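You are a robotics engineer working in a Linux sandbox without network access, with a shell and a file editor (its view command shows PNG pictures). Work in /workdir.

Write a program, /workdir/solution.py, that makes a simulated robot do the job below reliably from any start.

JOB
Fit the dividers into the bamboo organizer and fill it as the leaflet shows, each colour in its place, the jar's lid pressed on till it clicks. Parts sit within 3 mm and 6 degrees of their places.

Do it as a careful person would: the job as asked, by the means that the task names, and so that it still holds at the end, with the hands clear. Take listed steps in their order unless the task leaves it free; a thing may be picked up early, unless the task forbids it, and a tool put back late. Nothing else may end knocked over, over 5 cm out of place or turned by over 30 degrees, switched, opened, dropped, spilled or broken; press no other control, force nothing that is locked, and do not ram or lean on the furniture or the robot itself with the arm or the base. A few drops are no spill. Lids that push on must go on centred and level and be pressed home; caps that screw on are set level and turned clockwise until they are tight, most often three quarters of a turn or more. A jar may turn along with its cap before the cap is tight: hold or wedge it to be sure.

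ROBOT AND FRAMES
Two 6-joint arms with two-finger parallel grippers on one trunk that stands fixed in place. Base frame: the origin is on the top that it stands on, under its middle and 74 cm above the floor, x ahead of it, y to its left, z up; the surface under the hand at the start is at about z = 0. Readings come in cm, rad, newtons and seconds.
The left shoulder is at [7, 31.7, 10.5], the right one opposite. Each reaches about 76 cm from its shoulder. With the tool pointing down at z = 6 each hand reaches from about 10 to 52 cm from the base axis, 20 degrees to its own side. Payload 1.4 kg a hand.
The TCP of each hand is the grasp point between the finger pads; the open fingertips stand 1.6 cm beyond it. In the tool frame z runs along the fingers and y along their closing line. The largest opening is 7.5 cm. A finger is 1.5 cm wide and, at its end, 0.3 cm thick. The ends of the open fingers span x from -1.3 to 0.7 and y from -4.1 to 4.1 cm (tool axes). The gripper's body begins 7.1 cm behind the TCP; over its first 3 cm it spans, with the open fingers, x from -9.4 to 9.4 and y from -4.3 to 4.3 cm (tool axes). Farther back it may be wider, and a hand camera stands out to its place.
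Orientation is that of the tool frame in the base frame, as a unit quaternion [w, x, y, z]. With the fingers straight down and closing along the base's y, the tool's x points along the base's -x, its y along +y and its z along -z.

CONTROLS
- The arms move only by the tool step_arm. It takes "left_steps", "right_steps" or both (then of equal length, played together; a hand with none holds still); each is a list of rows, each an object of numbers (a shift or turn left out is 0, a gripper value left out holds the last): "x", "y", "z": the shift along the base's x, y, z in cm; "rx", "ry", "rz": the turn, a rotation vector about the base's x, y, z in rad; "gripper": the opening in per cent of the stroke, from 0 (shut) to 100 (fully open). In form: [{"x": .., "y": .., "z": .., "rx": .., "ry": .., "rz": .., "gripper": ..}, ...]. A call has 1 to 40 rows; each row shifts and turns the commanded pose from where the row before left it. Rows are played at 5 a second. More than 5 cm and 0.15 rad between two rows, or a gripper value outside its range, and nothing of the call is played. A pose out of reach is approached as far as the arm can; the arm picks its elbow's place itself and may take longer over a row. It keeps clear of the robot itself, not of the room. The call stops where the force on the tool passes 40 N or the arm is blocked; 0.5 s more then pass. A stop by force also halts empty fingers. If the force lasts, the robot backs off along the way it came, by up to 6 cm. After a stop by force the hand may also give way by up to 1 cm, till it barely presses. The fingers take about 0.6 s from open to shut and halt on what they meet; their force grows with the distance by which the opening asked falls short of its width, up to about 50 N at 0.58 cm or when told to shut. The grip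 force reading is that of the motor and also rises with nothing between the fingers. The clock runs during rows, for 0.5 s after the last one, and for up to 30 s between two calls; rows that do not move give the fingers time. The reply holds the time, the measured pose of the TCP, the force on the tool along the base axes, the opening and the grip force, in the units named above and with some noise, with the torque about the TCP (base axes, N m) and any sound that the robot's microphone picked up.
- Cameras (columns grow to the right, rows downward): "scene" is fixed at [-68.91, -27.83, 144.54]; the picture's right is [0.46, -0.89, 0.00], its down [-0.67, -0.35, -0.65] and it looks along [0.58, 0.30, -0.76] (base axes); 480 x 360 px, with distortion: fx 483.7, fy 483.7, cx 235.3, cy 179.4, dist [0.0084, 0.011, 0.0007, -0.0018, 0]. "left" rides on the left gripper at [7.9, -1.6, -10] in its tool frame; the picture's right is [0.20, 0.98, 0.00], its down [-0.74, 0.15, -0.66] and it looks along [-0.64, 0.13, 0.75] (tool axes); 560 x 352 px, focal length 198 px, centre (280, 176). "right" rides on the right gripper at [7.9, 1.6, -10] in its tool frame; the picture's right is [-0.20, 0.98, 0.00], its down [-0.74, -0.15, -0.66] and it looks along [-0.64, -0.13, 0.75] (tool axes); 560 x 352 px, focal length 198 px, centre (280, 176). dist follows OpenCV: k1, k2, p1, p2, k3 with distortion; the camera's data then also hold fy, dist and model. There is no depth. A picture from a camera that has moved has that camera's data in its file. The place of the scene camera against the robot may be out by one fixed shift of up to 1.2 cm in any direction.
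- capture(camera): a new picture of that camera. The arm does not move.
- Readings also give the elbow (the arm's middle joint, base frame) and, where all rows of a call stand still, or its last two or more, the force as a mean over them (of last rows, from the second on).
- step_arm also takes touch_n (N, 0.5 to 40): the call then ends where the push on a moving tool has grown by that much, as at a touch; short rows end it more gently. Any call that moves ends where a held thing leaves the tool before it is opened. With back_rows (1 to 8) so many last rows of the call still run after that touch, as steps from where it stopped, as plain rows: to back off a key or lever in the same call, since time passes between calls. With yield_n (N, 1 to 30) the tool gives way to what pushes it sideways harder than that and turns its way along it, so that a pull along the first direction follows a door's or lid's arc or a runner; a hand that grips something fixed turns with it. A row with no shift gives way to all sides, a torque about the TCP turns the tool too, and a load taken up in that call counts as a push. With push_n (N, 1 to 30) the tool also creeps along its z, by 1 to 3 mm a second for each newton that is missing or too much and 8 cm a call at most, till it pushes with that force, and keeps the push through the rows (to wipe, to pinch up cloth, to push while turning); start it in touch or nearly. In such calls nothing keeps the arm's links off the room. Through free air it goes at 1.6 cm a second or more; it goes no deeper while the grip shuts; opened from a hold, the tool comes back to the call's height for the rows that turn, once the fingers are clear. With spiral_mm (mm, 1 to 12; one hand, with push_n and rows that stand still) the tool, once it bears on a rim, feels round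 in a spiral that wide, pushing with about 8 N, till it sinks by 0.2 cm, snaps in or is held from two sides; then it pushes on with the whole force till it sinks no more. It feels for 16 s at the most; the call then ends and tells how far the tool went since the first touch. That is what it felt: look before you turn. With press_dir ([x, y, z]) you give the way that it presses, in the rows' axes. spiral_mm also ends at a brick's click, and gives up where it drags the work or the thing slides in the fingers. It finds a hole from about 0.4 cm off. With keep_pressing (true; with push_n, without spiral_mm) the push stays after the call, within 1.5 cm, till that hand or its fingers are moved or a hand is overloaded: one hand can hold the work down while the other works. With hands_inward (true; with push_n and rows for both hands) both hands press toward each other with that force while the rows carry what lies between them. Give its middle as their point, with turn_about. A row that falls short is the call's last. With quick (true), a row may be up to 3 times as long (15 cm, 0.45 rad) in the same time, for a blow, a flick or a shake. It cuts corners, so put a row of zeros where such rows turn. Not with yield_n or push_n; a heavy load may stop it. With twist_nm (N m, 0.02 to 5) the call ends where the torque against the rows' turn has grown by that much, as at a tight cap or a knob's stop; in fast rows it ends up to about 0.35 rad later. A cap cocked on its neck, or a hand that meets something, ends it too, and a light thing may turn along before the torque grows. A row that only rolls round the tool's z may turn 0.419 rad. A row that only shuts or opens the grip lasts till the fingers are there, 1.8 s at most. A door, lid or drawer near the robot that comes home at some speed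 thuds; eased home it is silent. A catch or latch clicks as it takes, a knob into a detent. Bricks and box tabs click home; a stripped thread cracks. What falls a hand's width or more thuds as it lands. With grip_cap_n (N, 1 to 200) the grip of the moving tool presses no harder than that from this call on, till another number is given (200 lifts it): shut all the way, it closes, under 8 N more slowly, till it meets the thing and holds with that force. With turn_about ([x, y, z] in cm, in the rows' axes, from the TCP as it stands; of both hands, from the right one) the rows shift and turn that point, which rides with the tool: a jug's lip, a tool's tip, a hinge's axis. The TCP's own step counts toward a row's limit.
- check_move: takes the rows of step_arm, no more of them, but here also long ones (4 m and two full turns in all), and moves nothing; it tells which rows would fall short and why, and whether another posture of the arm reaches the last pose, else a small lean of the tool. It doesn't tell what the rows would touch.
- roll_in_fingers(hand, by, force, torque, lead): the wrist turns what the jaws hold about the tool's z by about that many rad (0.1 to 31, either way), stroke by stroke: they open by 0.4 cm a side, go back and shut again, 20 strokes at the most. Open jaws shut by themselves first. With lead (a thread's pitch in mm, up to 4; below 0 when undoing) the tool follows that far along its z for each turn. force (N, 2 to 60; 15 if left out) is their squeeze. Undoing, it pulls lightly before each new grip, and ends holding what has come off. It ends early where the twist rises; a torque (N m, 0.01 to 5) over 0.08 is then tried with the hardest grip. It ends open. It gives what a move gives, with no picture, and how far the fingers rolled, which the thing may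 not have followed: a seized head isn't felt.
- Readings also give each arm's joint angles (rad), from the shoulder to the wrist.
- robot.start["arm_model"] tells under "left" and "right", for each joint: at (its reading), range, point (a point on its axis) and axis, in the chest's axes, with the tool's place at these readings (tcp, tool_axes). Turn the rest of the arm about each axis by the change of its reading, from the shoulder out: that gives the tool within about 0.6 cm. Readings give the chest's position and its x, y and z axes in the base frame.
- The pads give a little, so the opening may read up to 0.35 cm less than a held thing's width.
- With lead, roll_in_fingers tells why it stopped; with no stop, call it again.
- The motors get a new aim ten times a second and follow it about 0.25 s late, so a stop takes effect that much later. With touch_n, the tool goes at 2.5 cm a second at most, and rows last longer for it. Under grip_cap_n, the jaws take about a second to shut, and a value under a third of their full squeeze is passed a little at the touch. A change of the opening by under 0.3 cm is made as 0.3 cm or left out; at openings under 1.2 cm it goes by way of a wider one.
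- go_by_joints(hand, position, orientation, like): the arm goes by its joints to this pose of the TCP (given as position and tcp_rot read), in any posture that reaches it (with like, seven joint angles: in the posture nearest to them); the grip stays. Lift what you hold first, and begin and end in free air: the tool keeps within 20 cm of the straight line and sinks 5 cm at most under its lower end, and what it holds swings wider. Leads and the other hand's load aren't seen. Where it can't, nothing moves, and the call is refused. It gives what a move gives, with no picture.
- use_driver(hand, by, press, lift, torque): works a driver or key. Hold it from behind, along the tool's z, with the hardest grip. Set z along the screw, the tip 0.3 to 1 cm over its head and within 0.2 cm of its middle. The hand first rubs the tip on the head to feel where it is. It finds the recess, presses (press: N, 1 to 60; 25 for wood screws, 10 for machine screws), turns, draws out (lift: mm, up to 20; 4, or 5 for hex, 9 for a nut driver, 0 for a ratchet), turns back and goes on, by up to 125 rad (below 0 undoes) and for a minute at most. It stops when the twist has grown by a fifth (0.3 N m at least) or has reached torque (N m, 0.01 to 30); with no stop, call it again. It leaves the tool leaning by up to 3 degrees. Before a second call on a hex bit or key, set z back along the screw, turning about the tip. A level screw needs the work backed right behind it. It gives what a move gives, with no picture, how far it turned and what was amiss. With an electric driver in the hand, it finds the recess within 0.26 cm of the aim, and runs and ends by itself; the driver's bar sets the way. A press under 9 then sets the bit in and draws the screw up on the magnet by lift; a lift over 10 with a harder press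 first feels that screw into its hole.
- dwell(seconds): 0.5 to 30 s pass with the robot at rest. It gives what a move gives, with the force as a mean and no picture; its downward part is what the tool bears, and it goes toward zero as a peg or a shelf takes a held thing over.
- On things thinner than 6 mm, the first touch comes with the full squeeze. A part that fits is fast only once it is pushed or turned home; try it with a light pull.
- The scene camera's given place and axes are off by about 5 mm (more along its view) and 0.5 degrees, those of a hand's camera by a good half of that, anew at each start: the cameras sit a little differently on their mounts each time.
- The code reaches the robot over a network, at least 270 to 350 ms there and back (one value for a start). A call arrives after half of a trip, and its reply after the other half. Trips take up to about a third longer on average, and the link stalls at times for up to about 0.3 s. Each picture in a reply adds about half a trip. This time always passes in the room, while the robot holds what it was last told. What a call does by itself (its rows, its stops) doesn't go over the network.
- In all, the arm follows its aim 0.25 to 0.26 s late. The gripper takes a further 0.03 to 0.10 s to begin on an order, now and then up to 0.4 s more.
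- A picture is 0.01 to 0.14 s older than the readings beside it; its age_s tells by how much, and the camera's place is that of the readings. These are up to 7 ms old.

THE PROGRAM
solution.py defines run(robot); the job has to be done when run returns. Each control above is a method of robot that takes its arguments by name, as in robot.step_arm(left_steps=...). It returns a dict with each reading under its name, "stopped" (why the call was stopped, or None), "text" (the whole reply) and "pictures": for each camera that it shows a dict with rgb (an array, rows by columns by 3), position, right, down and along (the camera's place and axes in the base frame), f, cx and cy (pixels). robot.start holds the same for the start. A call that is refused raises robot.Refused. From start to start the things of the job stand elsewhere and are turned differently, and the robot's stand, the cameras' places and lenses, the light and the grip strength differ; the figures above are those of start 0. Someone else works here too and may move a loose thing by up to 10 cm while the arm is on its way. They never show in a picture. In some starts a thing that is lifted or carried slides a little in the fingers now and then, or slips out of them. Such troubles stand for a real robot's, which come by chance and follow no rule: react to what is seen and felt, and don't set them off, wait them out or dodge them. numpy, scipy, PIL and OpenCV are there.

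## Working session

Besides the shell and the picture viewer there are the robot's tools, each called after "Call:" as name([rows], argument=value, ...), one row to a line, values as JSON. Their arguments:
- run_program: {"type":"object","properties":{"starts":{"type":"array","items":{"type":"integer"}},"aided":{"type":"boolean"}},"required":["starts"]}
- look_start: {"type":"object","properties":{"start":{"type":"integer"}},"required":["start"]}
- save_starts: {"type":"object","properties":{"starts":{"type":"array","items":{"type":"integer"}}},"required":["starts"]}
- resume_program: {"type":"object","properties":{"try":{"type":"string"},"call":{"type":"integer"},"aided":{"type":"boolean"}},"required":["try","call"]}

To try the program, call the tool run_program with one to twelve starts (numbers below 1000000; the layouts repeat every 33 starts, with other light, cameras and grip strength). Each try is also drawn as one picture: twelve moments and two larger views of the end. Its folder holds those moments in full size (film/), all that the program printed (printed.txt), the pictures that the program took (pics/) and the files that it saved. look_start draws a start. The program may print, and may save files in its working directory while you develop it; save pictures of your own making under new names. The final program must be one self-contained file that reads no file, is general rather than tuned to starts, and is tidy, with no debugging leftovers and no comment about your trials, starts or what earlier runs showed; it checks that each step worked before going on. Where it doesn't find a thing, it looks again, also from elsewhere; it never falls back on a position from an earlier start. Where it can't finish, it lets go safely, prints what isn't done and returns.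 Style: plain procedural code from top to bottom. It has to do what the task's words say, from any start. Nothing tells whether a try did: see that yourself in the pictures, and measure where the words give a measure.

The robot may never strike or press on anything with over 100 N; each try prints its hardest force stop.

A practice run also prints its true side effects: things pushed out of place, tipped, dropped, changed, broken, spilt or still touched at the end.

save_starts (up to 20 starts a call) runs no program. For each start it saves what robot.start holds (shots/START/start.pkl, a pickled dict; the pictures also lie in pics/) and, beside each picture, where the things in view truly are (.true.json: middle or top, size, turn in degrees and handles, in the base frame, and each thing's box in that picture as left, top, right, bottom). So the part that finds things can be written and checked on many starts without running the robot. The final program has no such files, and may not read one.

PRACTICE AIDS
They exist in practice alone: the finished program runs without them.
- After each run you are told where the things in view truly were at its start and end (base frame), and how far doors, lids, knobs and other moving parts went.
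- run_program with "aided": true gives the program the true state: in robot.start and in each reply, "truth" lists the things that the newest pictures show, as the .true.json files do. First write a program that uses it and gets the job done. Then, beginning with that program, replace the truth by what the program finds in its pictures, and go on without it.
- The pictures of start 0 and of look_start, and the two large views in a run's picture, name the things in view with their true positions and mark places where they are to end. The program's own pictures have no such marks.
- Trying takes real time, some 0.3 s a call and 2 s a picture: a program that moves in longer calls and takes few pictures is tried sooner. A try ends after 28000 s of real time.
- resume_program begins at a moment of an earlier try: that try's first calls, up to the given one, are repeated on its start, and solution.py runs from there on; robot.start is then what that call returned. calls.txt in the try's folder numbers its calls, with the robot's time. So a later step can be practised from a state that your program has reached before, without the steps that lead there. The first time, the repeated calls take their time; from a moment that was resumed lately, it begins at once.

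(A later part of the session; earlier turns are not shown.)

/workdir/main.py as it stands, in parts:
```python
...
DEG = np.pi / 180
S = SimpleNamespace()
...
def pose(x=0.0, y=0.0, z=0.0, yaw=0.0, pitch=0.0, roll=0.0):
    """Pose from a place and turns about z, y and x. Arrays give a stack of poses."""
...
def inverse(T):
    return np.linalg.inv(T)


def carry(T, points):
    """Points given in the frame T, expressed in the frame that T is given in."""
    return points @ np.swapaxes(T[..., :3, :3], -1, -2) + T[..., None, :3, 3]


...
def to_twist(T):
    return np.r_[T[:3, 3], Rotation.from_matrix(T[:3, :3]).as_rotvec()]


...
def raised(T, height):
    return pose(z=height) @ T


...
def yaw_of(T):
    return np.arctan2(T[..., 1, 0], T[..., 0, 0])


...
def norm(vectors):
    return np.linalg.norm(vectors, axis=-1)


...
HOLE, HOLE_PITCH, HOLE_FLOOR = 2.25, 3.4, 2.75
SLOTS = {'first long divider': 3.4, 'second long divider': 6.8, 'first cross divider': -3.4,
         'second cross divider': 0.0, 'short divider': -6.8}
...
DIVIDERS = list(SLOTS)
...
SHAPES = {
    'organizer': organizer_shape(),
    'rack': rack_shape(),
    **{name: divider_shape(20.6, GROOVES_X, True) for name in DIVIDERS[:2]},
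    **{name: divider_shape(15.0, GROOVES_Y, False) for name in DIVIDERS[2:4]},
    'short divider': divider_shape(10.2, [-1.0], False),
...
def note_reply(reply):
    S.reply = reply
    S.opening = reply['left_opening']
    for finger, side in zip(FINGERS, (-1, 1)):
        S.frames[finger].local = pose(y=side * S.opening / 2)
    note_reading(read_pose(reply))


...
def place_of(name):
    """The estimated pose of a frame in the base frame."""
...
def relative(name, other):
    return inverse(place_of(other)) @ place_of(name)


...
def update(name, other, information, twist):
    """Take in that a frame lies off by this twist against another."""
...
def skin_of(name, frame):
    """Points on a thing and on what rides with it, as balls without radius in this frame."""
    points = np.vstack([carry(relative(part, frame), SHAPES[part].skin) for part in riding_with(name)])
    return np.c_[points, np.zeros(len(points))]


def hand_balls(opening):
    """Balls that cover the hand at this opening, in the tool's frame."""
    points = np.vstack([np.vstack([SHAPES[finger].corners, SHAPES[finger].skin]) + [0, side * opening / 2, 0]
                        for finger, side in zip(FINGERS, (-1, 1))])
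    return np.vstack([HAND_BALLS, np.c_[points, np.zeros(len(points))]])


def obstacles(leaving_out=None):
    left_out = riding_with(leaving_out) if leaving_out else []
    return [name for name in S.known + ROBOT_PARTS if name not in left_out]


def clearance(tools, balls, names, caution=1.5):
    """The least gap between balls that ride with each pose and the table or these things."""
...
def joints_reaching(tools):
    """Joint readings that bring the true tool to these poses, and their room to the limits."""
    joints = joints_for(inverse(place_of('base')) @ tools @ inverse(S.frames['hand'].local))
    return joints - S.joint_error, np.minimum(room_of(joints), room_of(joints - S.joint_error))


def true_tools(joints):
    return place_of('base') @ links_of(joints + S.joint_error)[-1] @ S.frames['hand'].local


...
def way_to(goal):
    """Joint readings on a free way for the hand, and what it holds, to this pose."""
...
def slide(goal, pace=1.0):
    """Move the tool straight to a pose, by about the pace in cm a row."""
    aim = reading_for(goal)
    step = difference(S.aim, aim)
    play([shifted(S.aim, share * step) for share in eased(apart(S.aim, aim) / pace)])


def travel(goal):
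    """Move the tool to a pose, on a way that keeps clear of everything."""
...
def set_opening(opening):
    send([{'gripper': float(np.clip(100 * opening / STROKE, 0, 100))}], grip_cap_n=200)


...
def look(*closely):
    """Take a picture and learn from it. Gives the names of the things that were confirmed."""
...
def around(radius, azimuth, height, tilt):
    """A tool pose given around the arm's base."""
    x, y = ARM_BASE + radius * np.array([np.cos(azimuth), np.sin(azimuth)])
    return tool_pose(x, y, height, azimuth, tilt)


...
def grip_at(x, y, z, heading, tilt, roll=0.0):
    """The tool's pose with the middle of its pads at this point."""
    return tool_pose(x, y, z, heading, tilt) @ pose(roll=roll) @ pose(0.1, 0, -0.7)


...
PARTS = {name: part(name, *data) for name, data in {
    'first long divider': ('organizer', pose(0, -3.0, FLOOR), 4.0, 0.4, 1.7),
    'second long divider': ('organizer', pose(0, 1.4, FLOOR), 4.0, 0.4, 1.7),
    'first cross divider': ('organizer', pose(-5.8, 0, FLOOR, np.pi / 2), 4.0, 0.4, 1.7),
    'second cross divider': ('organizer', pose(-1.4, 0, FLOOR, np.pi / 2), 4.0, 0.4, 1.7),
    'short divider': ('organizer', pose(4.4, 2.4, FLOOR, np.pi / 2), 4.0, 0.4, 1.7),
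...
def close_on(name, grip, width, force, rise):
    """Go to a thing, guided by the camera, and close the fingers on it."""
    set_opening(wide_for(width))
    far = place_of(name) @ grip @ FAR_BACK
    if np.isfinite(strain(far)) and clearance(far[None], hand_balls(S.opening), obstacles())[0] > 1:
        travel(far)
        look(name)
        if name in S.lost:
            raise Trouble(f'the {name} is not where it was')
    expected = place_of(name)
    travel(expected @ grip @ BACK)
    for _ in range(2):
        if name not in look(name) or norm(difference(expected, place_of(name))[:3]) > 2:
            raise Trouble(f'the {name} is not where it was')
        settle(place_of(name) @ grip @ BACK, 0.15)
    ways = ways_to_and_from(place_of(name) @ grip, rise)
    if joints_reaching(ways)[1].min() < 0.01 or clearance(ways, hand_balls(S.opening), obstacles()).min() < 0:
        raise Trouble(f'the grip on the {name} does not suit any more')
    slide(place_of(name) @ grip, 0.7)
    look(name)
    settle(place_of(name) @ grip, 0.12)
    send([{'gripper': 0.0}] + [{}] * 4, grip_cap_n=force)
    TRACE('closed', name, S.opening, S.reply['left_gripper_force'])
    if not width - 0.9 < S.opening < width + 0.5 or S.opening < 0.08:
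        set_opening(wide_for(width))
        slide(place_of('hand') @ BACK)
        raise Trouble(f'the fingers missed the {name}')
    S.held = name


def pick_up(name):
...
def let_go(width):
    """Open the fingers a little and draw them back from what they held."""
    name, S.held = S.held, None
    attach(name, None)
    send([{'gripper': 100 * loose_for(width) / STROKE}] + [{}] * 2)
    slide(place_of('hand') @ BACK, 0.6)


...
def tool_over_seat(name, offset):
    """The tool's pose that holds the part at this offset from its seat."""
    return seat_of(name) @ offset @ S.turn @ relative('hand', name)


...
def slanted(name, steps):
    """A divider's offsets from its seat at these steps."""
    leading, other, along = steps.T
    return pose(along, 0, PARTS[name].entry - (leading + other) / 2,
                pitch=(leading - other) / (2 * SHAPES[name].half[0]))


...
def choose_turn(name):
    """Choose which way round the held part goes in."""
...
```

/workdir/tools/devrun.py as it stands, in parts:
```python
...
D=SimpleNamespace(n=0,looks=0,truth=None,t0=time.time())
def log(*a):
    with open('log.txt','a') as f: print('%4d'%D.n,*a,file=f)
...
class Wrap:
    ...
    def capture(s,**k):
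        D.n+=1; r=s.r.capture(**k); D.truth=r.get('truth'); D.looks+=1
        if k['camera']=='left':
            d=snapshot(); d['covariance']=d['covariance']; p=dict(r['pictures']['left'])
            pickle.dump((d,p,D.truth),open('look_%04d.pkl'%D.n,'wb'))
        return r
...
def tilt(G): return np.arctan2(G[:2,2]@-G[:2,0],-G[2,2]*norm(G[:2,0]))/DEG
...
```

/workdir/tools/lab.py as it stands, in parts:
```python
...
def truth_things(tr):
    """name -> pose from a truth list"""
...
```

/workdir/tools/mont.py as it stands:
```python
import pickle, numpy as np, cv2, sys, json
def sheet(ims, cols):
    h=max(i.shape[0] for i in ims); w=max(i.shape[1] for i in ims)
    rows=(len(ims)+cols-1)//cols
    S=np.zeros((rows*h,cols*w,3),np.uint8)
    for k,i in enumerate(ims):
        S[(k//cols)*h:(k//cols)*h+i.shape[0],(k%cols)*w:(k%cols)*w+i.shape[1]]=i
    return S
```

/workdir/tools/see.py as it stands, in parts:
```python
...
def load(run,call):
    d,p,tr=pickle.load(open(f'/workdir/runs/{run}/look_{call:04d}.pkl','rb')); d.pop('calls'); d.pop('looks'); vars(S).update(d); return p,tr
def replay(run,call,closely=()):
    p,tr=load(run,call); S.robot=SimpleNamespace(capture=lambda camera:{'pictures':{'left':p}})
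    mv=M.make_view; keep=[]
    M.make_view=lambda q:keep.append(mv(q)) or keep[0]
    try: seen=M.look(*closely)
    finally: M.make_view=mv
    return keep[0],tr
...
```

```bash
cd /workdir/tools; export OMP_NUM_THREADS=1 OPENBLAS_NUM_THREADS=1; ls ../runs/014_start3/look_01[78]*; cat lab.py | head -60; python3 see.py 014_start3 173 186 188 raw=1 n=2 closely="first cross divider" k=1
```

```text
../runs/014_start3/look_0173.pkl
../runs/014_start3/look_0176.pkl
../runs/014_start3/look_0178.pkl
../runs/014_start3/look_0179.pkl
../runs/014_start3/look_0182.pkl
../runs/014_start3/look_0186.pkl
../runs/014_start3/look_0188.pkl
import sys,pickle,copy,time; sys.path.insert(0,'/workdir'); sys.path.insert(0,'/workdir/tools')
import main as M
from main import *
from mont import sheet
np.set_printoptions(precision=2,suppress=True,linewidth=170)
def truth_things(tr):
    """name -> pose from a truth list"""
    out={}; ds=[]
    for t in tr:
        n=t['name']; c=t['centre'] if 'centre' in t else None
        if c is None: continue
        T=pose(c[0],c[1],t['foot_top_z'][0],t['yaw']*DEG)
        if 'divider' in n: ds.append((n,T)); continue
        n={'bamboo organizer':'organizer','lipstick stand':'stand','cotton swab jar':'jar','jar lid':'lid'}.get(n,n.replace('nail ',''))
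        if n in SHAPES and n!='leaflet': out[n]=T
    if len(ds)==5:
        c=np.mean([T[:3,3] for n,T in ds],0); R=pose(c[0],c[1],0,yaw_of(ds[0][1])); out['rack']=R
        for n,T in ds:
            y=(inverse(R)@T)[1,3]; out[min(SLOTS,key=lambda k:abs(SLOTS[k]-y))]=T
    return out
def load7(n):
    L=pickle.load(open(f'/workdir/runs/007_start{n}/log.pkl','rb')); T={}
    for l in [L[0]['start']]+L[1:]:
        for k,v in truth_things(l['truth']).items(): T.setdefault(k,v)
    return L[0]['start'],L[1:-1],T
def overlay(view,names=None,k=2,crop=None,mask=True):
    im=cv2.resize(view.rgb[...,::-1].astype(np.uint8),None,fx=k,fy=k,interpolation=cv2.INTER_CUBIC)
    for n in names or S.known:
        e=visible_edges(view,[n])
        for p,a,b in zip(e.pixels,e.inner,e.outer):
            q=((p+0.5)*k-0.5); cv2.circle(im,(int(q[0]*16),int(q[1]*16)),12,(0,255,0) if a!=b else (255,255,0),-1,cv2.LINE_AA,4)
    if mask:
        c=cv2.resize(view.clear,None,fx=k,fy=k,interpolation=cv2.INTER_NEAREST); im[cv2.morphologyEx(c,cv2.MORPH_GRADIENT,np.ones((2,2)))>0]=(255,0,255)
    if crop: im=im[crop[1]*k:crop[3]*k,crop[0]*k:crop[2]*k]
    return im
def table_colour0(L):
    px=np.vstack([l['pic']['rgb'][:130:4,::4].reshape(-1,3) for l in L]).astype(float)
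    c=np.median(px,0)
    for tol in (0.3,0.15,0.08,0.05):
        f=np.log((px+6)/(c+6)); m=(np.abs(f[:,0]-f[:,1])<tol)&(np.abs(f[:,2]-f[:,1])<tol)&(np.abs(f[:,1])<0.5)
        c=np.median(px[m],0)
    return c
def setview(l):
    note_reply(l['r']); v=make_view(l['pic']); v.clear=clear_of_hand(v,FINGERS); note_reading(v.reading); return v
PAL=np.array([(90,90,90),(255,255,255),(0,0,0),(230,180,90),(250,240,190),(120,50,20),(255,0,0),(0,200,200),(255,255,0),(0,0,255),(255,130,200),(255,120,0),(150,0,200),(0,220,0)],float)[:,::-1]
def classes(v): return np.einsum('cyx,ck->yxk',v.likely/(v.likely.sum(0)+0.5),PAL).astype(np.uint8)
def debug_fit(v,names):
    ims=[]; orig=M.edge_peaks
    def eo(view,e,reach):
        o,c=orig(view,e,reach); im=view.rgb[...,::-1].astype(np.uint8).copy()
        for p,n,a,b in zip(e.pixels,e.normals,o[0],c[0]):
            if b>0.02: cv2.line(im,tuple((p*16).astype(int)),tuple(((p+n*a)*16).astype(int)),(0,int(255*min(1,2*b)),int(255*(1-min(1,2*b)))),1,cv2.LINE_AA,4)
            cv2.circle(im,tuple(p.round().astype(int)),0,(255,0,0),-1)
        cv2.putText(im,str(reach),(5,20),0,0.6,(0,0,255),2); ims.append(im[:260]); return o,c
    M.edge_peaks=eo; r=fit(v,names); M.edge_peaks=orig
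    cv2.imwrite('/workdir/v/a.png',sheet([classes(v)[:260]]+ims,3)); return r
LEAF={0:(55.8,7.7,-35),1:(56.7,5.4,-31),2:(48.6,-13.9,-104),3:(54.7,-13.3,-93),4:(57.4,-11.3,-98),5:(55,-20,-84),6:(57.4,6.9,-52),7:(46.5,3.1,-53),8:(57.8,-15.4,-81),9:(61.6,18.8,-61),10:(61.6,-6.5,-95),11:(59.1,19.6,-42),12:(46.8,12.6,-40),13:(46.2,3.9,-41),14:(44.7,-10.2,-97),15:(44.9,4.8,-50),16:(54.2,-12.6,-103),17:(63,18.8,-52),18:(62.1,18.3,-40),19:(52.2,-15.1,-80),20:(51.4,9.2,-43),21:(60.1,23.5,-44),22:(45,-19,-69),23:(56.5,7.9,-59),24:(58.2,9.8,-27),25:(60.5,9.8,-63),26:(52.6,12.1,-33),27:(56.8,9,-55),28:(48.9,10.6,-45),29:(58.2,19.1,-34),30:(53.6,10.9,-49),31:(50.7,5.9,-53),32:(58.7,12.5,-49)}
def layout(n):
    import glob,json
    tr=[]
173 seen ['organizer', 'pink lipstick', 'rack', 'red polish', 'stand'] lost set()
186 seen ['organizer', 'rack', 'second cross divider'] lost set()
188 seen ['first cross divider', 'organizer', 'pink lipstick', 'rack', 'red polish'] lost set()
```

View /workdir/v/a.png

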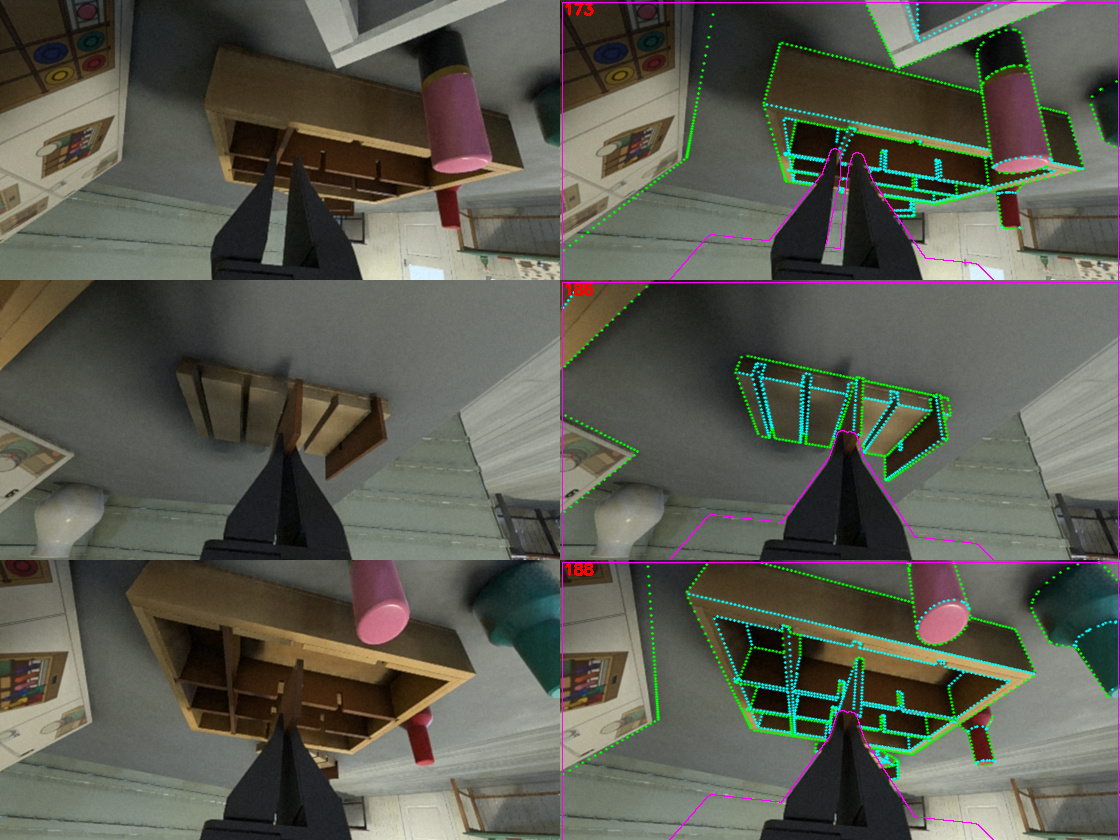

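```bash
cd /workdir/tools; export OMP_NUM_THREADS=1 OPENBLAS_NUM_THREADS=1; cat > /tmp/t.py <<'E'
import sys; sys.path.insert(0,'/workdir/tools')
from see import *
for run,calls in (('014_start1',(47,51,53)),('014_start13',(62,66,68))):
  for c in calls:
    try: v,tr=replay(run,c)
    except FileNotFoundError: continue
    n='first long divider'
    print(run,c,'inhand',np.r_[relative('hand',n)[:3,3],to_twist(inverse(grip_at(2.78,0,3.8,np.pi,24*DEG))@relative('hand',n))[3:]/DEG],'err',S.joint_error/DEG, n in v.seen)
    if c==calls[-1]:
        for off in (pose(z=5.2),raised(slanted(n,DIVIDER_STEPS[0]),.3),pose()):
            j,r=joints_reaching(tool_over_seat(n,off)); print(j,r,j+S.joint_error)
E
python3 /tmp/t.py; ls ../runs/014_start1/look* | tail -4;  ls ../runs/014_start13/look* | tail -4
```

```text
014_start1 47 inhand [ 2.76 -0.18  3.83 -0.09 -0.16 -0.44] err [ 0.34  1.13  0.02  4.49 -2.16  2.9 ] False
014_start1 51 inhand [ 2.88  0.    3.46 -0.14  1.04 -0.08] err [ 0.33  1.12 -0.05  4.56 -2.23  2.64] True
014_start1 53 inhand [  3.9   -0.02   4.12   0.49 -23.34  -0.38] err [ 0.33  1.12 -0.06  4.56 -2.22  2.63] True
[ 0.2  -0.38  2.38  0.29  1.25 -0.36] 0.6677609313301369 [ 0.21 -0.36  2.38  0.37  1.22 -0.32]
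[ 0.19 -0.41  2.45  0.21  1.23 -0.36] 0.6033317997767824 [ 0.19 -0.39  2.45  0.29  1.19 -0.31]
[ 0.21 -0.3   2.55  0.04  1.26 -0.36] 0.49935650522901165 [ 0.21 -0.28  2.55  0.12  1.22 -0.32]
014_start13 66 inhand [ 2.76  0.    3.77  0.01  0.85 -0.12] err [-0.04  0.78  0.26 -3.13  0.44 -1.04] True
014_start13 68 inhand [ 2.78  0.    3.78  0.03  0.75 -0.13] err [-0.04  0.77  0.26 -3.13  0.44 -1.05] True
[0.31 0.42 1.45 1.72 1.66 2.91] -0.8479613839212958 [0.31 0.43 1.45 1.67 1.67 2.89]
[0.32 0.47 1.39 1.78 1.67 2.92] -0.8598372825978426 [0.32 0.48 1.4  1.72 1.68 2.9 ]
[0.31 0.45 1.61 1.53 1.66 2.91] -0.8485903240972359 [0.31 0.46 1.62 1.47 1.67 2.89]
../runs/014_start1/look_0045.pkl
../runs/014_start1/look_0047.pkl
../runs/014_start1/look_0051.pkl
../runs/014_start1/look_0053.pkl
../runs/014_start13/look_0061.pkl
../runs/014_start13/look_0063.pkl
../runs/014_start13/look_0066.pkl
../runs/014_start13/look_0068.pkl
```

```bash
cd /workdir/tools; export OMP_NUM_THREADS=1 OPENBLAS_NUM_THREADS=1; python3 see.py 014_start1 39 51 53 raw=1 n=2; cp ../v/a.png ../v/b.png; head -20 ../runs/014_start13/log.txt;  ls ../runs/014_start13/look* | sed 's/.*_//' | tr '\n' ' '; python3 see.py 014_start13 38 55 66 68 n=2
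```

```text
39 seen ['organizer', 'rack'] lost set()
51 seen ['first long divider', 'rack'] lost set()
53 seen ['first long divider', 'organizer', 'rack', 'stand'] lost set()
  18 flip [1208.63  921.87]
  22 flip [640.66 468.85]
  22 missing []
  22 SNAP survey
  22 way organizer 267.21428098159294 r32 az-9 h44 -> r29 az-10 h-25
  22 handle organizer [25.   25.    0.37] [ 0.1 -7.7  3.9] tilt 0
  34 closed organizer 0.99 34.1
  38 way organizer 0.0 r30 az-10 h-23 -> r30 az-10 h-23
  38 way rack 454.82804084622825 r59 az4 h75 -> r50 az6 h29
  38 handle rack [17.   17.   11.31] [-1.49 -5.2   4.17] tilt 44
  51 closed rack 3.26 11.8
  55 way rack 2.5648096592130862 r50 az7 h29 -> r50 az7 h23
  55 SNAP arranged
  55 grip first long divider cost 1.9 [ 2.78 -0.    3.8 ] tilt 24
  64 closed first long divider 0.32 32.6
  68 Traceback (most recent call last):
  File "solution.py", line 9, in run
    pick_up(name); put_in(name)
                   ~~~~~~^^^^^^
  File "/workdir/main.py", line 1468, in put_in
0002.pkl 0004.pkl 0006.pkl 0008.pkl 0010.pkl 0012.pkl 0014.pkl 0016.pkl 0018.pkl 0020.pkl 0022.pkl 0025.pkl 0027.pkl 0028.pkl 0030.pkl 0038.pkl 0041.pkl 0043.pkl 0046.pkl 0048.pkl 0055.pkl 0058.pkl 0060.pkl 0061.pkl 0063.pkl 0066.pkl 0068.pkl 38 seen ['orange lipstick', 'organizer', 'pink lipstick', 'rack', 'stand'] lost set()
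55 seen ['rack'] lost set()
66 seen ['first long divider', 'rack'] lost set()
68 seen ['first long divider', 'organizer', 'rack', 'red polish', 'teal polish'] lost set()
```

View /workdir/v/b.png

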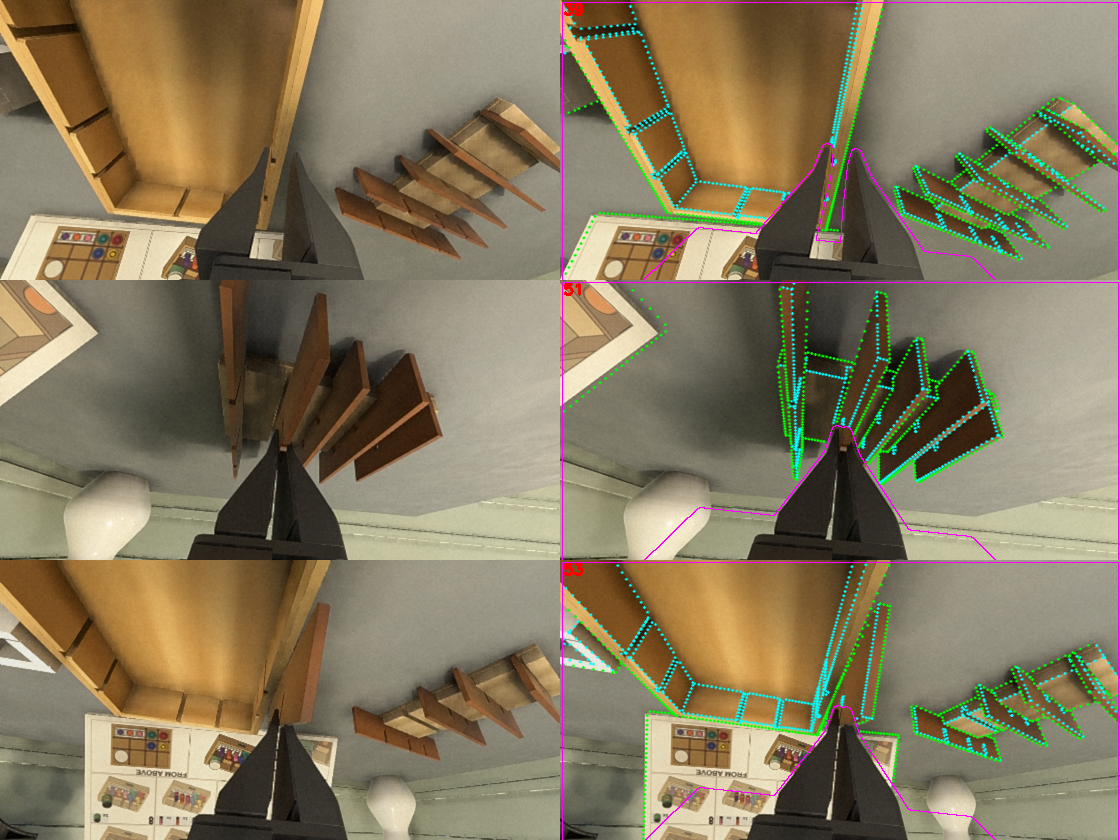

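View /workdir/v/a.png

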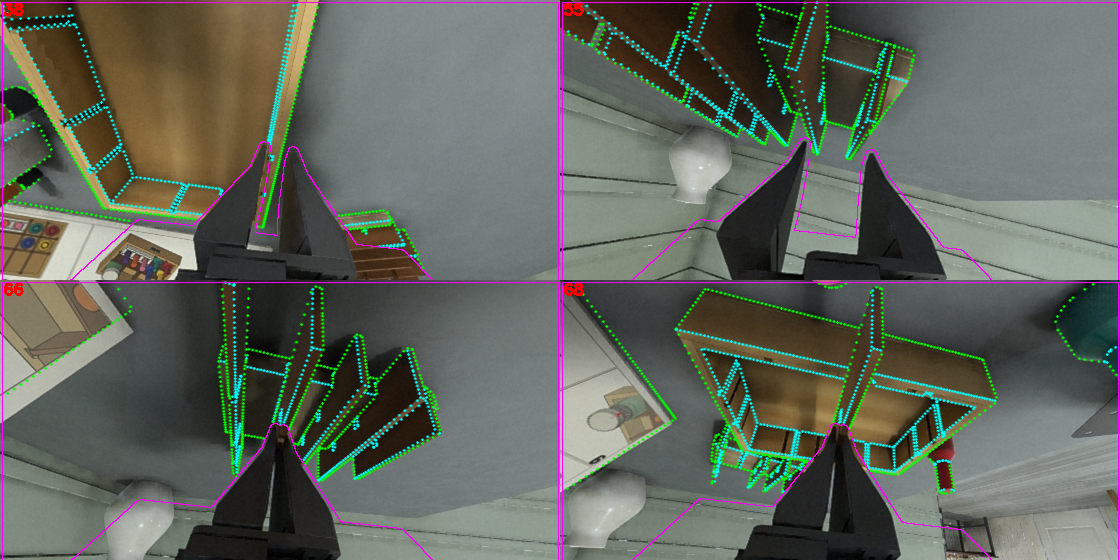

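```bash
cd /workdir/tools; export OMP_NUM_THREADS=1 OPENBLAS_NUM_THREADS=1; cat > hist.py <<'E'
"""hist.py RUN name [from to]: estimate of a thing before each look"""
from see import *
run,name=sys.argv[1:3]; lo,hi=map(int,sys.argv[3:5]) if len(sys.argv)>3 else (0,9999)
for f in sorted(glob.glob(f'/workdir/runs/{run}/look_*.pkl')):
    c=int(f[-8:-4])
    if lo<=c<=hi:
        p,tr=load(run,c); T=place_of(name); t=truth_things(tr or []).get(name)
        print(c,T[:3,3],'%.0f'%(yaw_of(T)/DEG),S.frames[name].parent,'lost' if name in S.lost else '', '' if t is None else ('true',t[:3,3],'%.0f'%(yaw_of(t)/DEG)))
E
python3 hist.py 014_start13 organizer 38 68; python3 hist.py 014_start1 organizer 30 68
```

```text
38 [35.12 24.73  0.  ] 146 None  ('true', array([35.2, 24.5,  0. ]), '146')
41 [35.14 24.83 -0.  ] 147 None  ('true', array([35.2, 24.5,  0. ]), '146')
43 [35.15 24.85  0.  ] 147 None  ('true', array([35.2, 24.5,  0. ]), '146')
46 [35.15 24.85  0.  ] 147 None  ('true', array([35.2, 24.5,  0. ]), '146')
48 [35.15 24.85  0.  ] 147 None  ('true', array([35.2, 24.5,  0. ]), '146')
55 [35.14 24.85 -0.  ] 147 None  ('true', array([35.2, 24.5,  0. ]), '146')
58 [35.14 24.87 -0.  ] 147 None  ('true', array([35.2, 24.5,  0. ]), '146')
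60 [35.13 24.86 -0.  ] 147 None  ('true', array([35.2, 24.5,  0. ]), '146')
61 [35.13 24.86 -0.  ] 147 None  ('true', array([35.2, 24.5,  0. ]), '146')
63 [35.13 24.86 -0.  ] 147 None  ('true', array([35.2, 24.5,  0. ]), '146')
66 [36.47 20.82  0.  ] -122 None  ('true', array([35.2, 24.5,  0. ]), '146')
68 [36.46 20.82  0.  ] -122 None  ('true', array([35.2, 24.5,  0. ]), '146')
31 [41.56 19.43  0.  ] -140 None  ('true', array([42.3, 19.9,  0. ]), '-139')
39 [40.07 17.8   0.  ] 144 None  ('true', array([40.8, 18.3,  0. ]), '146')
42 [40.11 17.84 -0.  ] 144 None  ('true', array([40.8, 18.3,  0. ]), '146')
44 [40.11 17.84  0.  ] 144 None  ('true', array([40.8, 18.3,  0. ]), '146')
45 [40.11 17.84  0.  ] 144 None  ('true', array([40.8, 18.3,  0. ]), '146')
47 [40.11 17.84  0.  ] 144 None  ('true', array([40.8, 18.3,  0. ]), '146')
51 [40.11 17.84  0.  ] 144 None  ('true', array([40.8, 18.3,  0. ]), '146')
53 [40.11 17.84  0.  ] 144 None  ('true', array([38. , 15.5,  0. ]), '142')
```

```bash
cd /workdir/tools; export OMP_NUM_THREADS=1 OPENBLAS_NUM_THREADS=1; cat > /tmp/t.py <<'E'
import sys; sys.path.insert(0,'/workdir/tools')
from see import *
for c in (47,51,53):
    v,tr=replay('014_start1',c); n='first long divider'
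    print(c,[ (t['centre'],t['yaw'],t['tilt'],t['foot_top_z']) for t in tr if t['name']=='long divider'],(place_of(n)@pose(z=2))[:3,3],place_of('hand')[:3,3],S.reply['left_opening'],S.reply['left_gripper_force'])
v,tr=replay('014_start1',51); choose_turn(n); goal=tool_over_seat(n,pose(z=5.2)); way=way_to(goal)
for a,b in zip(way,way[1:]):
    for s in np.linspace(0,1,8):
        T=true_tools(a+s*(b-a)); Dv=T@relative(n,'hand'); print(carry(inverse(place_of('organizer'))@Dv,np.array([[-10.3,0,0],[10.3,0,0]])).ravel(),clearance(T[None],skin_of(n,'hand'),obstacles(n)))
E
python3 /tmp/t.py; sed -n '49,54p' ../runs/014_start1/calls.txt
```

```text
47 [([63.4, 33.6, 2.5], -142.0, 0, [0.5, 4.5]), ([61.4, 36.3, 2.5], -142.0, 0, [0.5, 4.5])] [61.01 35.42  2.5 ] [58.68 33.93  4.33] 2.18 0.0
51 [([63.4, 33.7, 2.5], -143.0, 0, [0.5, 4.5]), ([61.4, 36.5, 4.8], -142.0, 1, [2.7, 6.9])] [61.18 35.55  4.79] [58.83 33.84  6.19] 0.33 33.0
53 [([63.4, 33.7, 2.5], -143.0, 0, [0.5, 4.5]), ([43.6, 21.8, 6.0], 149.0, 25, [-0.1, 12.2])] [43.4 20.9  6.2] [40.97 22.36  9.6 ] 0.33 28.0
[ -9.83 -36.54   2.98  -3.49 -16.94   2.6 ] [1.01]
[-11.45 -34.89   5.81  -3.25 -16.02   4.69] [1.6]
[-12.84 -33.02   8.61  -2.89 -15.1    6.64] [2.]
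[-13.99 -30.96  11.37  -2.41 -14.18   8.44] [2.]
[-14.89 -28.72  14.07  -1.85 -13.28  10.1 ] [2.]
[-15.54 -26.32  16.68  -1.22 -12.4   11.62] [2.]
[-15.93 -23.78  19.19  -0.54 -11.57  12.99] [2.]
[-16.06 -21.13  21.56   0.16 -10.77  14.22] [2.]
[-16.06 -21.13  21.56   0.16 -10.77  14.22] [2.]
[-15.9  -18.63  19.07   1.48  -9.5   12.82] [2.]
[-15.52 -16.07  16.64   2.85  -8.29  11.49] [2.]
[-14.91 -13.48  14.29   4.27  -7.13  10.23] [2.]
[-14.08 -10.85  12.02   5.73  -6.02   9.04] [2.]
[-13.03  -8.23   9.84   7.22  -4.96   7.91] [2.]
[-11.77  -5.6    7.76   8.75  -3.96   6.83] [2.]
[-10.3  -3.    5.8  10.3  -3.    5.8] [1.2]
49 92.3 s step_arm
50 94.1 s step_arm
51 94.3 s capture
52 101.2 s step_arm
53 101.5 s capture
```

```bash
cd /workdir; cat >> tools/devrun.py <<'E'
def begin_at(robot,run,call,closely=()):
    """resume right after the capture of a look"""
    d,p,tr=pickle.load(open(f'/workdir/runs/{run}/look_{call:04d}.pkl','rb')); D.n=d.pop('calls'); D.looks=d.pop('looks'); vars(S).update(d)
    S.robot=SimpleNamespace(capture=lambda camera:{'pictures':{'left':p}}); look(*closely); S.robot=Wrap(robot)
E
cat > solution.py <<'E'
import sys; sys.path.insert(0,'/workdir/tools')
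from devrun import *
def run(robot):
    begin_at(robot,'014_start1',51)
    n='first long divider'
    op=M.send
    def send2(rows,**k):
        for i in range(0,len(rows),4):
            op(rows[i:i+4],**k); r=S.robot.capture(camera='left'); 
            log(r['t'],[(t['centre'],t['yaw'],t['tilt']) for t in r['truth'] if t['name']=='long divider'][-1:],(place_of(n)@pose(z=2))[:3,3],'%.0f'%(np.arccos(place_of(n)[2,2])/DEG),S.opening,S.reply['left_gripper_force'],S.reply['left_contact_force'])
    M.send=send2
    choose_turn(n); travel(tool_over_seat(n,pose(z=5.2)))
E
```

```text
(no output)
```

Call:
resume_program(try="014_start1", call=51, aided=true)

```text
start 1: the program crashed; ended at 97 s after 2 calls; force stops 0; side effects: divider long2 is still touched; picture: runs/015_start1/film.png
truly, at the start (base frame, cm): bamboo organizer middle [42.3, 19.9, 2.3], turned -139.0 degrees; long divider middle [63.4, 33.6, 2.5], turned -142.0 degrees; long divider middle [61.4, 36.3, 2.5], turned -142.0 degrees; cross divider middle [59.3, 39.0, 2.5], turned -142.0 degrees; cross divider middle [57.2, 41.7, 2.5], turned -142.0 degrees; short divider middle [55.1, 44.4, 2.5], turned -142.0 degrees; red nail polish middle [29.0, 26.2, 4.0], turned -131.0 degrees; teal nail polish middle [16.4, 26.1, 4.0], turned -149.0 degrees; yellow nail polish middle [24.4, 15.4, 4.0], turned -133.0 degrees; blue nail polish middle [9.7, 12.8, 4.0], turned -122.0 degrees; lipstick stand middle [30.3, 3.9, 2.7], turned -127.0 degrees; pink lipstick middle [24.2, 24.3, 3.6], turned -144.0 degrees; orange lipstick middle [23.8, 6.8, 3.6], turned -145.0 degrees; purple lipstick middle [20.6, 1.1, 3.6], turned -165.0 degrees; cotton swab jar middle [12.9, -4.2,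 3.5], turned -142.0 degrees; jar lid middle [20.4, -7.7, 0.7], turned -127.0 degrees
truly, at the end (base frame, cm): bamboo organizer middle [40.8, 18.3, 2.3], turned 146.0 degrees; long divider middle [63.4, 33.7, 2.5], turned -143.0 degrees; long divider middle [61.0, 35.6, 6.3], turned -146.0 degrees; cross divider middle [59.3, 39.1, 2.5], turned -142.0 degrees; cross divider middle [57.2, 41.8, 2.5], turned -142.0 degrees; short divider middle [55.1, 44.4, 2.5], turned -142.0 degrees; red nail polish middle [29.0, 26.2, 4.0], turned -131.0 degrees; teal nail polish middle [16.4, 26.1, 4.0], turned -149.0 degrees; yellow nail polish middle [24.4, 15.4, 4.0], turned -133.0 degrees; blue nail polish middle [9.7, 12.8, 4.0], turned -122.0 degrees; lipstick stand middle [30.3, 3.9, 2.7], turned -127.0 degrees; pink lipstick middle [24.2, 24.3, 3.6], turned -144.0 degrees; orange lipstick middle [23.8, 6.8, 3.6], turned -145.0 degrees; purple lipstick middle [20.6, 1.1, 3.6], turned -165.0 degrees; cotton swab jar middle [12.9, -4.2, 3.5], turned -142.0 degrees; jar lid middle [20.4, -7.7, 0.7], turned -127.0 degrees
Traceback (most recent call last):
  File "solution.py", line 12, in run
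    choose_turn(n); travel(tool_over_seat(n,pose(z=5.2)))
                    ~~~~~~^^^^^^^^^^^^^^^^^^^^^^^^^^^^^^^
  File "/workdir/main.py", line 1171, in travel
    play(aims)
    ~~~~^^^^^^
  File "/workdir/main.py", line 1133, in play
    send(rows[first:first + 40], **options)
    ~~~~^^^^^^^^^^^^^^^^^^^^^^^^^^^^^^^^^^^
  File "solution.py", line 10, in send2
    log(r['t'],[(t['centre'],t['yaw'],t['tilt']) for t in r['truth'] if t['name']=='long divider'][-1:],(place_of(n)@pose(z=2))[:3,3],'%.0f'%(np.arccos(place_of(n)[2,2])/DEG),S.opening,S.reply['left_gripper_force'],S.reply['left_contact_force'])
        ~^^^^^
KeyError: 't'
```

```bash
cd /workdir/runs; cat 015*/log.txt
```

```text
cat: '015*/log.txt': No such file or directory
```

```bash
cd /workdir; sed -i "s/log(r\['t'\],/log(S.reply['t'],/" solution.py
```

```text
(no output)
```

Call:
resume_program(try="014_start1", call=51, aided=true)

```text
start 1: the program ran to its end; ended at 109 s after 14 calls; force stops 0; side effects: divider long2 is still touched; picture: runs/016_start1/film.png
truly, at the start (base frame, cm): bamboo organizer middle [42.3, 19.9, 2.3], turned -139.0 degrees; long divider middle [63.4, 33.6, 2.5], turned -142.0 degrees; long divider middle [61.4, 36.3, 2.5], turned -142.0 degrees; cross divider middle [59.3, 39.0, 2.5], turned -142.0 degrees; cross divider middle [57.2, 41.7, 2.5], turned -142.0 degrees; short divider middle [55.1, 44.4, 2.5], turned -142.0 degrees; red nail polish middle [29.0, 26.2, 4.0], turned -131.0 degrees; teal nail polish middle [16.4, 26.1, 4.0], turned -149.0 degrees; yellow nail polish middle [24.4, 15.4, 4.0], turned -133.0 degrees; blue nail polish middle [9.7, 12.8, 4.0], turned -122.0 degrees; lipstick stand middle [30.3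, 3.9, 2.7], turned -127.0 degrees; pink lipstick middle [24.2, 24.3, 3.6], turned -144.0 degrees; orange lipstick middle [23.8, 6.8, 3.6], turned -145.0 degrees; purple lipstick middle [20.6, 1.1, 3.6], turned -165.0 degrees; cotton swab jar middle [12.9, -4.2, 3.5], turned -142.0 degrees; jar lid middle [20.4, -7.7, 0.7], turned -127.0 degrees
truly, at the end (base frame, cm): bamboo organizer middle [37.9, 15.2, 2.3], turned 143.0 degrees; long divider middle [63.4, 33.7, 2.5], turned -143.0 degrees; long divider middle [43.7, 21.6, 5.7], turned 148.0 degrees; cross divider middle [59.3, 39.1, 2.5], turned -142.0 degrees; cross divider middle [57.2, 41.8, 2.5], turned -142.0 degrees; short divider middle [55.1, 44.4, 2.5], turned -142.0 degrees; red nail polish middle [29.0, 26.2, 4.0], turned -131.0 degrees; teal nail polish middle [16.4, 26.1, 4.0], turned -149.0 degrees; yellow nail polish middle [23.2, 14.1, 4.0], turned -132.0 degrees; blue nail polish middle [9.7, 12.8, 4.0], turned -122.0 degrees; lipstick stand middle [30.3, 3.9, 2.7], turned -127.0 degrees; pink lipstick middle [24.2, 24.3, 3.6], turned -144.0 degrees; orange lipstick middle [23.8, 6.8, 3.6], turned -145.0 degrees; purple lipstick middle [20.6, 1.1, 3.6], turned -165.0 degrees; cotton swab jar middle [12.9, -4.2, 3.5], turned -142.0 degrees; jar lid middle [20.4, -7.7, 0.7], turned -127.0 degrees
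```

```bash
cd /workdir/runs; cat 016*/log.txt
```

```text
  53 96.4 [([60.9, 35.6, 6.3], -146.0, 1)] [60.71 34.53  6.4 ] 2 0.33 32.8 [2.8, -0.2, 0.9]
  55 98.4 [([60.1, 32.6, 11.4], -158.0, 7)] [59.76 31.55 11.39] 8 0.33 32.7 [1.3, -0.1, 0.9]
  57 100.4 [([57.3, 29.2, 12.6], -173.0, 30)] [57.56 28.42 16.25] 15 0.3 26.9 [1.1, -0.1, 0.4]
  59 102.4 [([55.7, 27.4, 15.6], 180.0, 25)] [55.64 26.55 19.25] 20 0.3 26.6 [0.7, -0.3, 0.9]
  61 104.4 [([54.5, 26.5, 14.8], 176.0, 25)] [54.5  25.55 18.49] 19 0.3 27.0 [1.8, -0.9, 0.4]
  63 106.4 [([47.0, 23.4, 8.2], 160.0, 37)] [47.47 21.99 11.63] 8 0.3 26.9 [2.8, 0.4, 0.6]
  65 108.4 [([43.7, 21.6, 5.7], 148.0, 23)] [43.21 20.52  8.32] 3 0.3 27.2 [0.2, 1.5, 2.0]
```

```bash
cd /workdir; cat > solution.py <<'E'
import sys; sys.path.insert(0,'/workdir/tools')
from devrun import *
def run(robot):
    begin_at(robot,'014_start1',39)
    op=M.send
    def watch(n,tn):
        def send2(rows,**k):
            for i in range(0,len(rows),6):
                op(rows[i:i+6],**k); r=S.robot.capture(camera='left'); c=(place_of(n)@pose(z=SHAPES[n].half[2]))[:3,3]
                ts=[t for t in r['truth'] if t['name']==tn]
                t=min(ts,key=lambda t:norm(t['centre']-c)) if ts else None
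                log(n,S.reply['t'],'z%.1f'%c[2],t and (place_of('hand')[:3,:3].T@(t['centre']-c),t['tilt']),'%.0f'%(np.arccos(min(1,place_of(n)[2,2]))/DEG),S.opening,S.reply['left_gripper_force'],S.reply.get('heard',''))
        return send2
    for n,tn in (('red polish','red nail polish'),('jar','cotton swab jar'),('pink lipstick','pink lipstick'),('stand','lipstick stand'),('short divider','short divider'),('first cross divider','cross divider')):
      try:
        pick_up(n); T=place_of('hand'); M.send=watch(n,tn)
        if n in DIVIDERS: slide(raised(T,4),2)
        for k in range(2): travel(around(36,-10*DEG,15,tilt(T@np.eye(4))*0+.3) if n in DIVIDERS else raised(T,6)); travel(raised(T,5) if n in DIVIDERS else raised(T,1))
        travel(T); M.send=op; look(); slide(raised(T,-2.1),.5); let_go(PARTS[n].width)
      except Trouble as e: log('trouble',e); M.send=op; S.held=None; set_opening(7)
E
```

```text
(no output)
```

Call:
resume_program(try="014_start1", call=39, aided=true)

```text
start 1: the program ran to its end; ended at 134 s after 36 calls; force stops 0; side effects: none; picture: runs/017_start1/film.png
truly, at the start (base frame, cm): bamboo organizer middle [42.3, 19.9, 2.3], turned -139.0 degrees; long divider middle [63.4, 33.6, 2.5], turned -142.0 degrees; long divider middle [61.4, 36.3, 2.5], turned -142.0 degrees; cross divider middle [59.3, 39.0, 2.5], turned -142.0 degrees; cross divider middle [57.2, 41.7, 2.5], turned -142.0 degrees; short divider middle [55.1, 44.4, 2.5], turned -142.0 degrees; red nail polish middle [29.0, 26.2, 4.0], turned -131.0 degrees; teal nail polish middle [16.4, 26.1, 4.0], turned -149.0 degrees; yellow nail polish middle [24.4, 15.4, 4.0], turned -133.0 degrees; blue nail polish middle [9.7, 12.8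, 4.0], turned -122.0 degrees; lipstick stand middle [30.3, 3.9, 2.7], turned -127.0 degrees; pink lipstick middle [24.2, 24.3, 3.6], turned -144.0 degrees; orange lipstick middle [23.8, 6.8, 3.6], turned -145.0 degrees; purple lipstick middle [20.6, 1.1, 3.6], turned -165.0 degrees; cotton swab jar middle [12.9, -4.2, 3.5], turned -142.0 degrees; jar lid middle [20.4, -7.7, 0.7], turned -127.0 degrees
truly, at the end (base frame, cm): bamboo organizer middle [40.8, 18.3, 2.3], turned 146.0 degrees; long divider middle [63.4, 33.6, 2.5], turned -142.0 degrees; long divider middle [61.4, 36.3, 2.5], turned -142.0 degrees; cross divider middle [59.3, 39.0, 2.5], turned -142.0 degrees; cross divider middle [57.2, 41.7, 2.5], turned -142.0 degrees; short divider middle [55.1, 44.4, 2.5], turned -142.0 degrees; teal nail polish middle [16.4, 26.1, 4.0], turned -149.0 degrees; yellow nail polish middle [24.4, 15.4, 4.0], turned -133.0 degrees; blue nail polish middle [9.7, 12.8, 4.0], turned -122.0 degrees; lipstick stand middle [30.3, 3.9, 2.7], turned -127.0 degrees; pink lipstick middle [24.2, 24.3, 3.6], turned -144.0 degrees; orange lipstick middle [23.8, 6.8, 3.6], turned -145.0 degrees; purple lipstick middle [20.6, 1.1, 3.6], turned -165.0 degrees; cotton swab jar middle [13.2, -4.5, 3.5], turned -141.0 degrees; jar lid middle [20.4, -7.7, 0.7], turned -127.0 degrees; cactus middle [29.3, -44.9, 8.1], turned -135.0 degrees
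```

```bash
cd /workdir/runs; cut -c6- 017*/log.txt | sed 's/array//; s/  */ /g'
```

```text
grip red polish cost 0.7 [-0.07 0.28 6.7 ] tilt 16
closed red polish 1.66 26.8
STOP stopped in row 6 (left hand): the held thing left the tool; the commanded pose is now the measured one
trouble the arm stopped: stopped in row 6 (left hand): the held thing left the tool; the commanded pose is now the measured one
grip jar cost 1.4 [-0.29 0. 6.1 ] tilt 16
closed jar 4.85 25.9
trouble there is no free way
grip pink lipstick cost 0.4 [-0.07 0.28 6.1 ] tilt 16
trouble there is no free way
grip stand cost 3.5 [ 0.2 -0. 5.73] tilt 8
trouble there is no free way
grip short divider cost 0.8 [ 0.69 -0. 3.8 ] tilt 16
trouble there is no free way
grip first cross divider cost 1.0 [ 0.18 -0. 3.8 ] tilt 24
trouble there is no free way
```

```bash
cd /workdir/runs/017_start1; ls . pics film | tr '\n' ' '; sed -n '40,70p' calls.txt | tr '\n' ';'
```

```text
.: calls.txt film film.png log.txt look_0042.pkl look_0044.pkl look_0046.pkl look_0048.pkl look_0051.pkl look_0056.pkl look_0058.pkl look_0060.pkl look_0062.pkl look_0066.pkl pics printed.txt solution.py  film: 00_0s.png 01_11s.png 02_22s.png 03_29s.png 04_46s.png 05_59s.png 06_76s.png 07_90s.png 08_104s.png 09_112s.png 10_124s.png 11_134s.png  pics: 050_left.json 050_left.png 054_left.json 054_left.png 057_left.json 057_left.png 059_left.json 059_left.png 061_left.json 061_left.png 065_left.json 065_left.png 072_left.json 072_left.png 074_left.json 074_left.png 076_left.json 076_left.png 079_left.json 079_left.png 084_left.json 084_left.png 40 76.0 s step_arm;41 80.6 s step_arm;42 80.9 s capture;43 82.9 s step_arm;44 83.2 s capture;45 84.5 s step_arm;46 84.8 s capture;47 87.1 s step_arm;48 87.4 s capture;49 90.3 s step_arm;50 92.1 s step_arm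;51 92.4 s capture;52 94.7 s step_arm;53 96.1 s step_arm;54 97.2 s step_arm;55 104.2 s step_arm;56 104.5 s capture;57 107.0 s step_arm;58 107.2 s capture;59 108.7 s step_arm;60 109.0 s capture;61 111.6 s step_arm;62 111.8 s capture;63 113.3 s step_arm;64 115.8 s step_arm;65 117.7 s step_arm;66 117.9 s capture;67 120.8 s step_arm;68 122.5 s step_arm;69 124.2 s step_arm;70 125.5 s step_arm;
```

View /workdir/runs/017_start1/film.png

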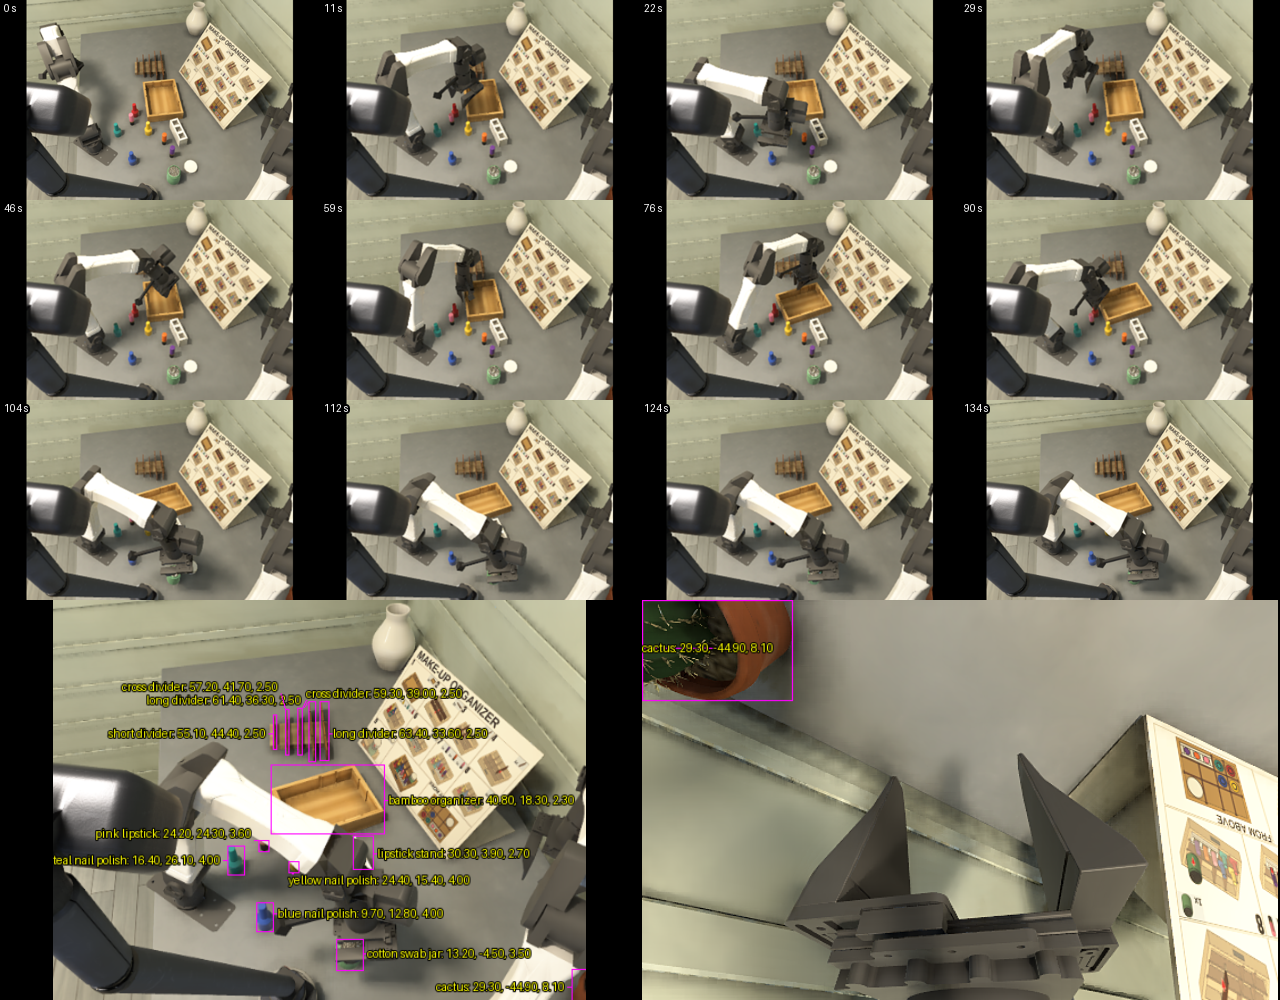

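```bash
cd /workdir/tools; export OMP_NUM_THREADS=1 OPENBLAS_NUM_THREADS=1; cat > /tmp/t.py <<'E'
import sys; sys.path.insert(0,'/workdir/tools')
from see import *
v,tr=replay('017_start1',66); T=place_of('hand')
balls=np.vstack([hand_balls(S.opening),skin_of(S.held,'hand')])
print(S.held,S.known,S.lost,[(k,S.frames[k].parent) for k in S.known if S.frames[k].parent=='hand'])
for h in (0,2,4,6): print(h,{o:round(float(clearance(raised(T,h)[None],balls,[o])[0]),2) for o in obstacles(S.held) if clearance(raised(T,h)[None],balls,[o])[0]<1.9})
for c in (56,58,60,62):
    p,tr=load('017_start1',c); print([ (t['centre'],t['tilt']) for t in tr if 'red' in t['name']])
E
python3 /tmp/t.py; python3 see.py 017_start1 51 56 raw=2 n=2
```

```text
jar ['organizer', 'leaflet', 'stand', 'red polish', 'yellow polish', 'pink lipstick', 'orange lipstick', 'purple lipstick', 'rack', 'first long divider', 'second long divider', 'first cross divider', 'second cross divider', 'short divider', 'jar', 'lid', 'blue polish', 'teal polish'] set() [('red polish', 'hand'), ('jar', 'hand')]
0 {'red polish': 0.78, 'trunk': 1.13}
2 {'red polish': 0.8, 'trunk': 1.13}
4 {'red polish': 1.51, 'trunk': 1.13}
6 {'red polish': 1.66, 'trunk': 1.13}
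[([28.9, 27.1, 4.0], 0)]
[([28.9, 27.1, 4.0], 0)]
[([28.9, 27.1, 4.0], 0)]
[([28.9, 27.1, 4.0], 0)]
51 seen ['orange lipstick', 'organizer', 'pink lipstick', 'rack', 'red polish', 'stand', 'yellow polish'] lost set()
56 seen ['jar', 'lid', 'orange lipstick', 'organizer', 'purple lipstick', 'stand'] lost {'red polish'}
```

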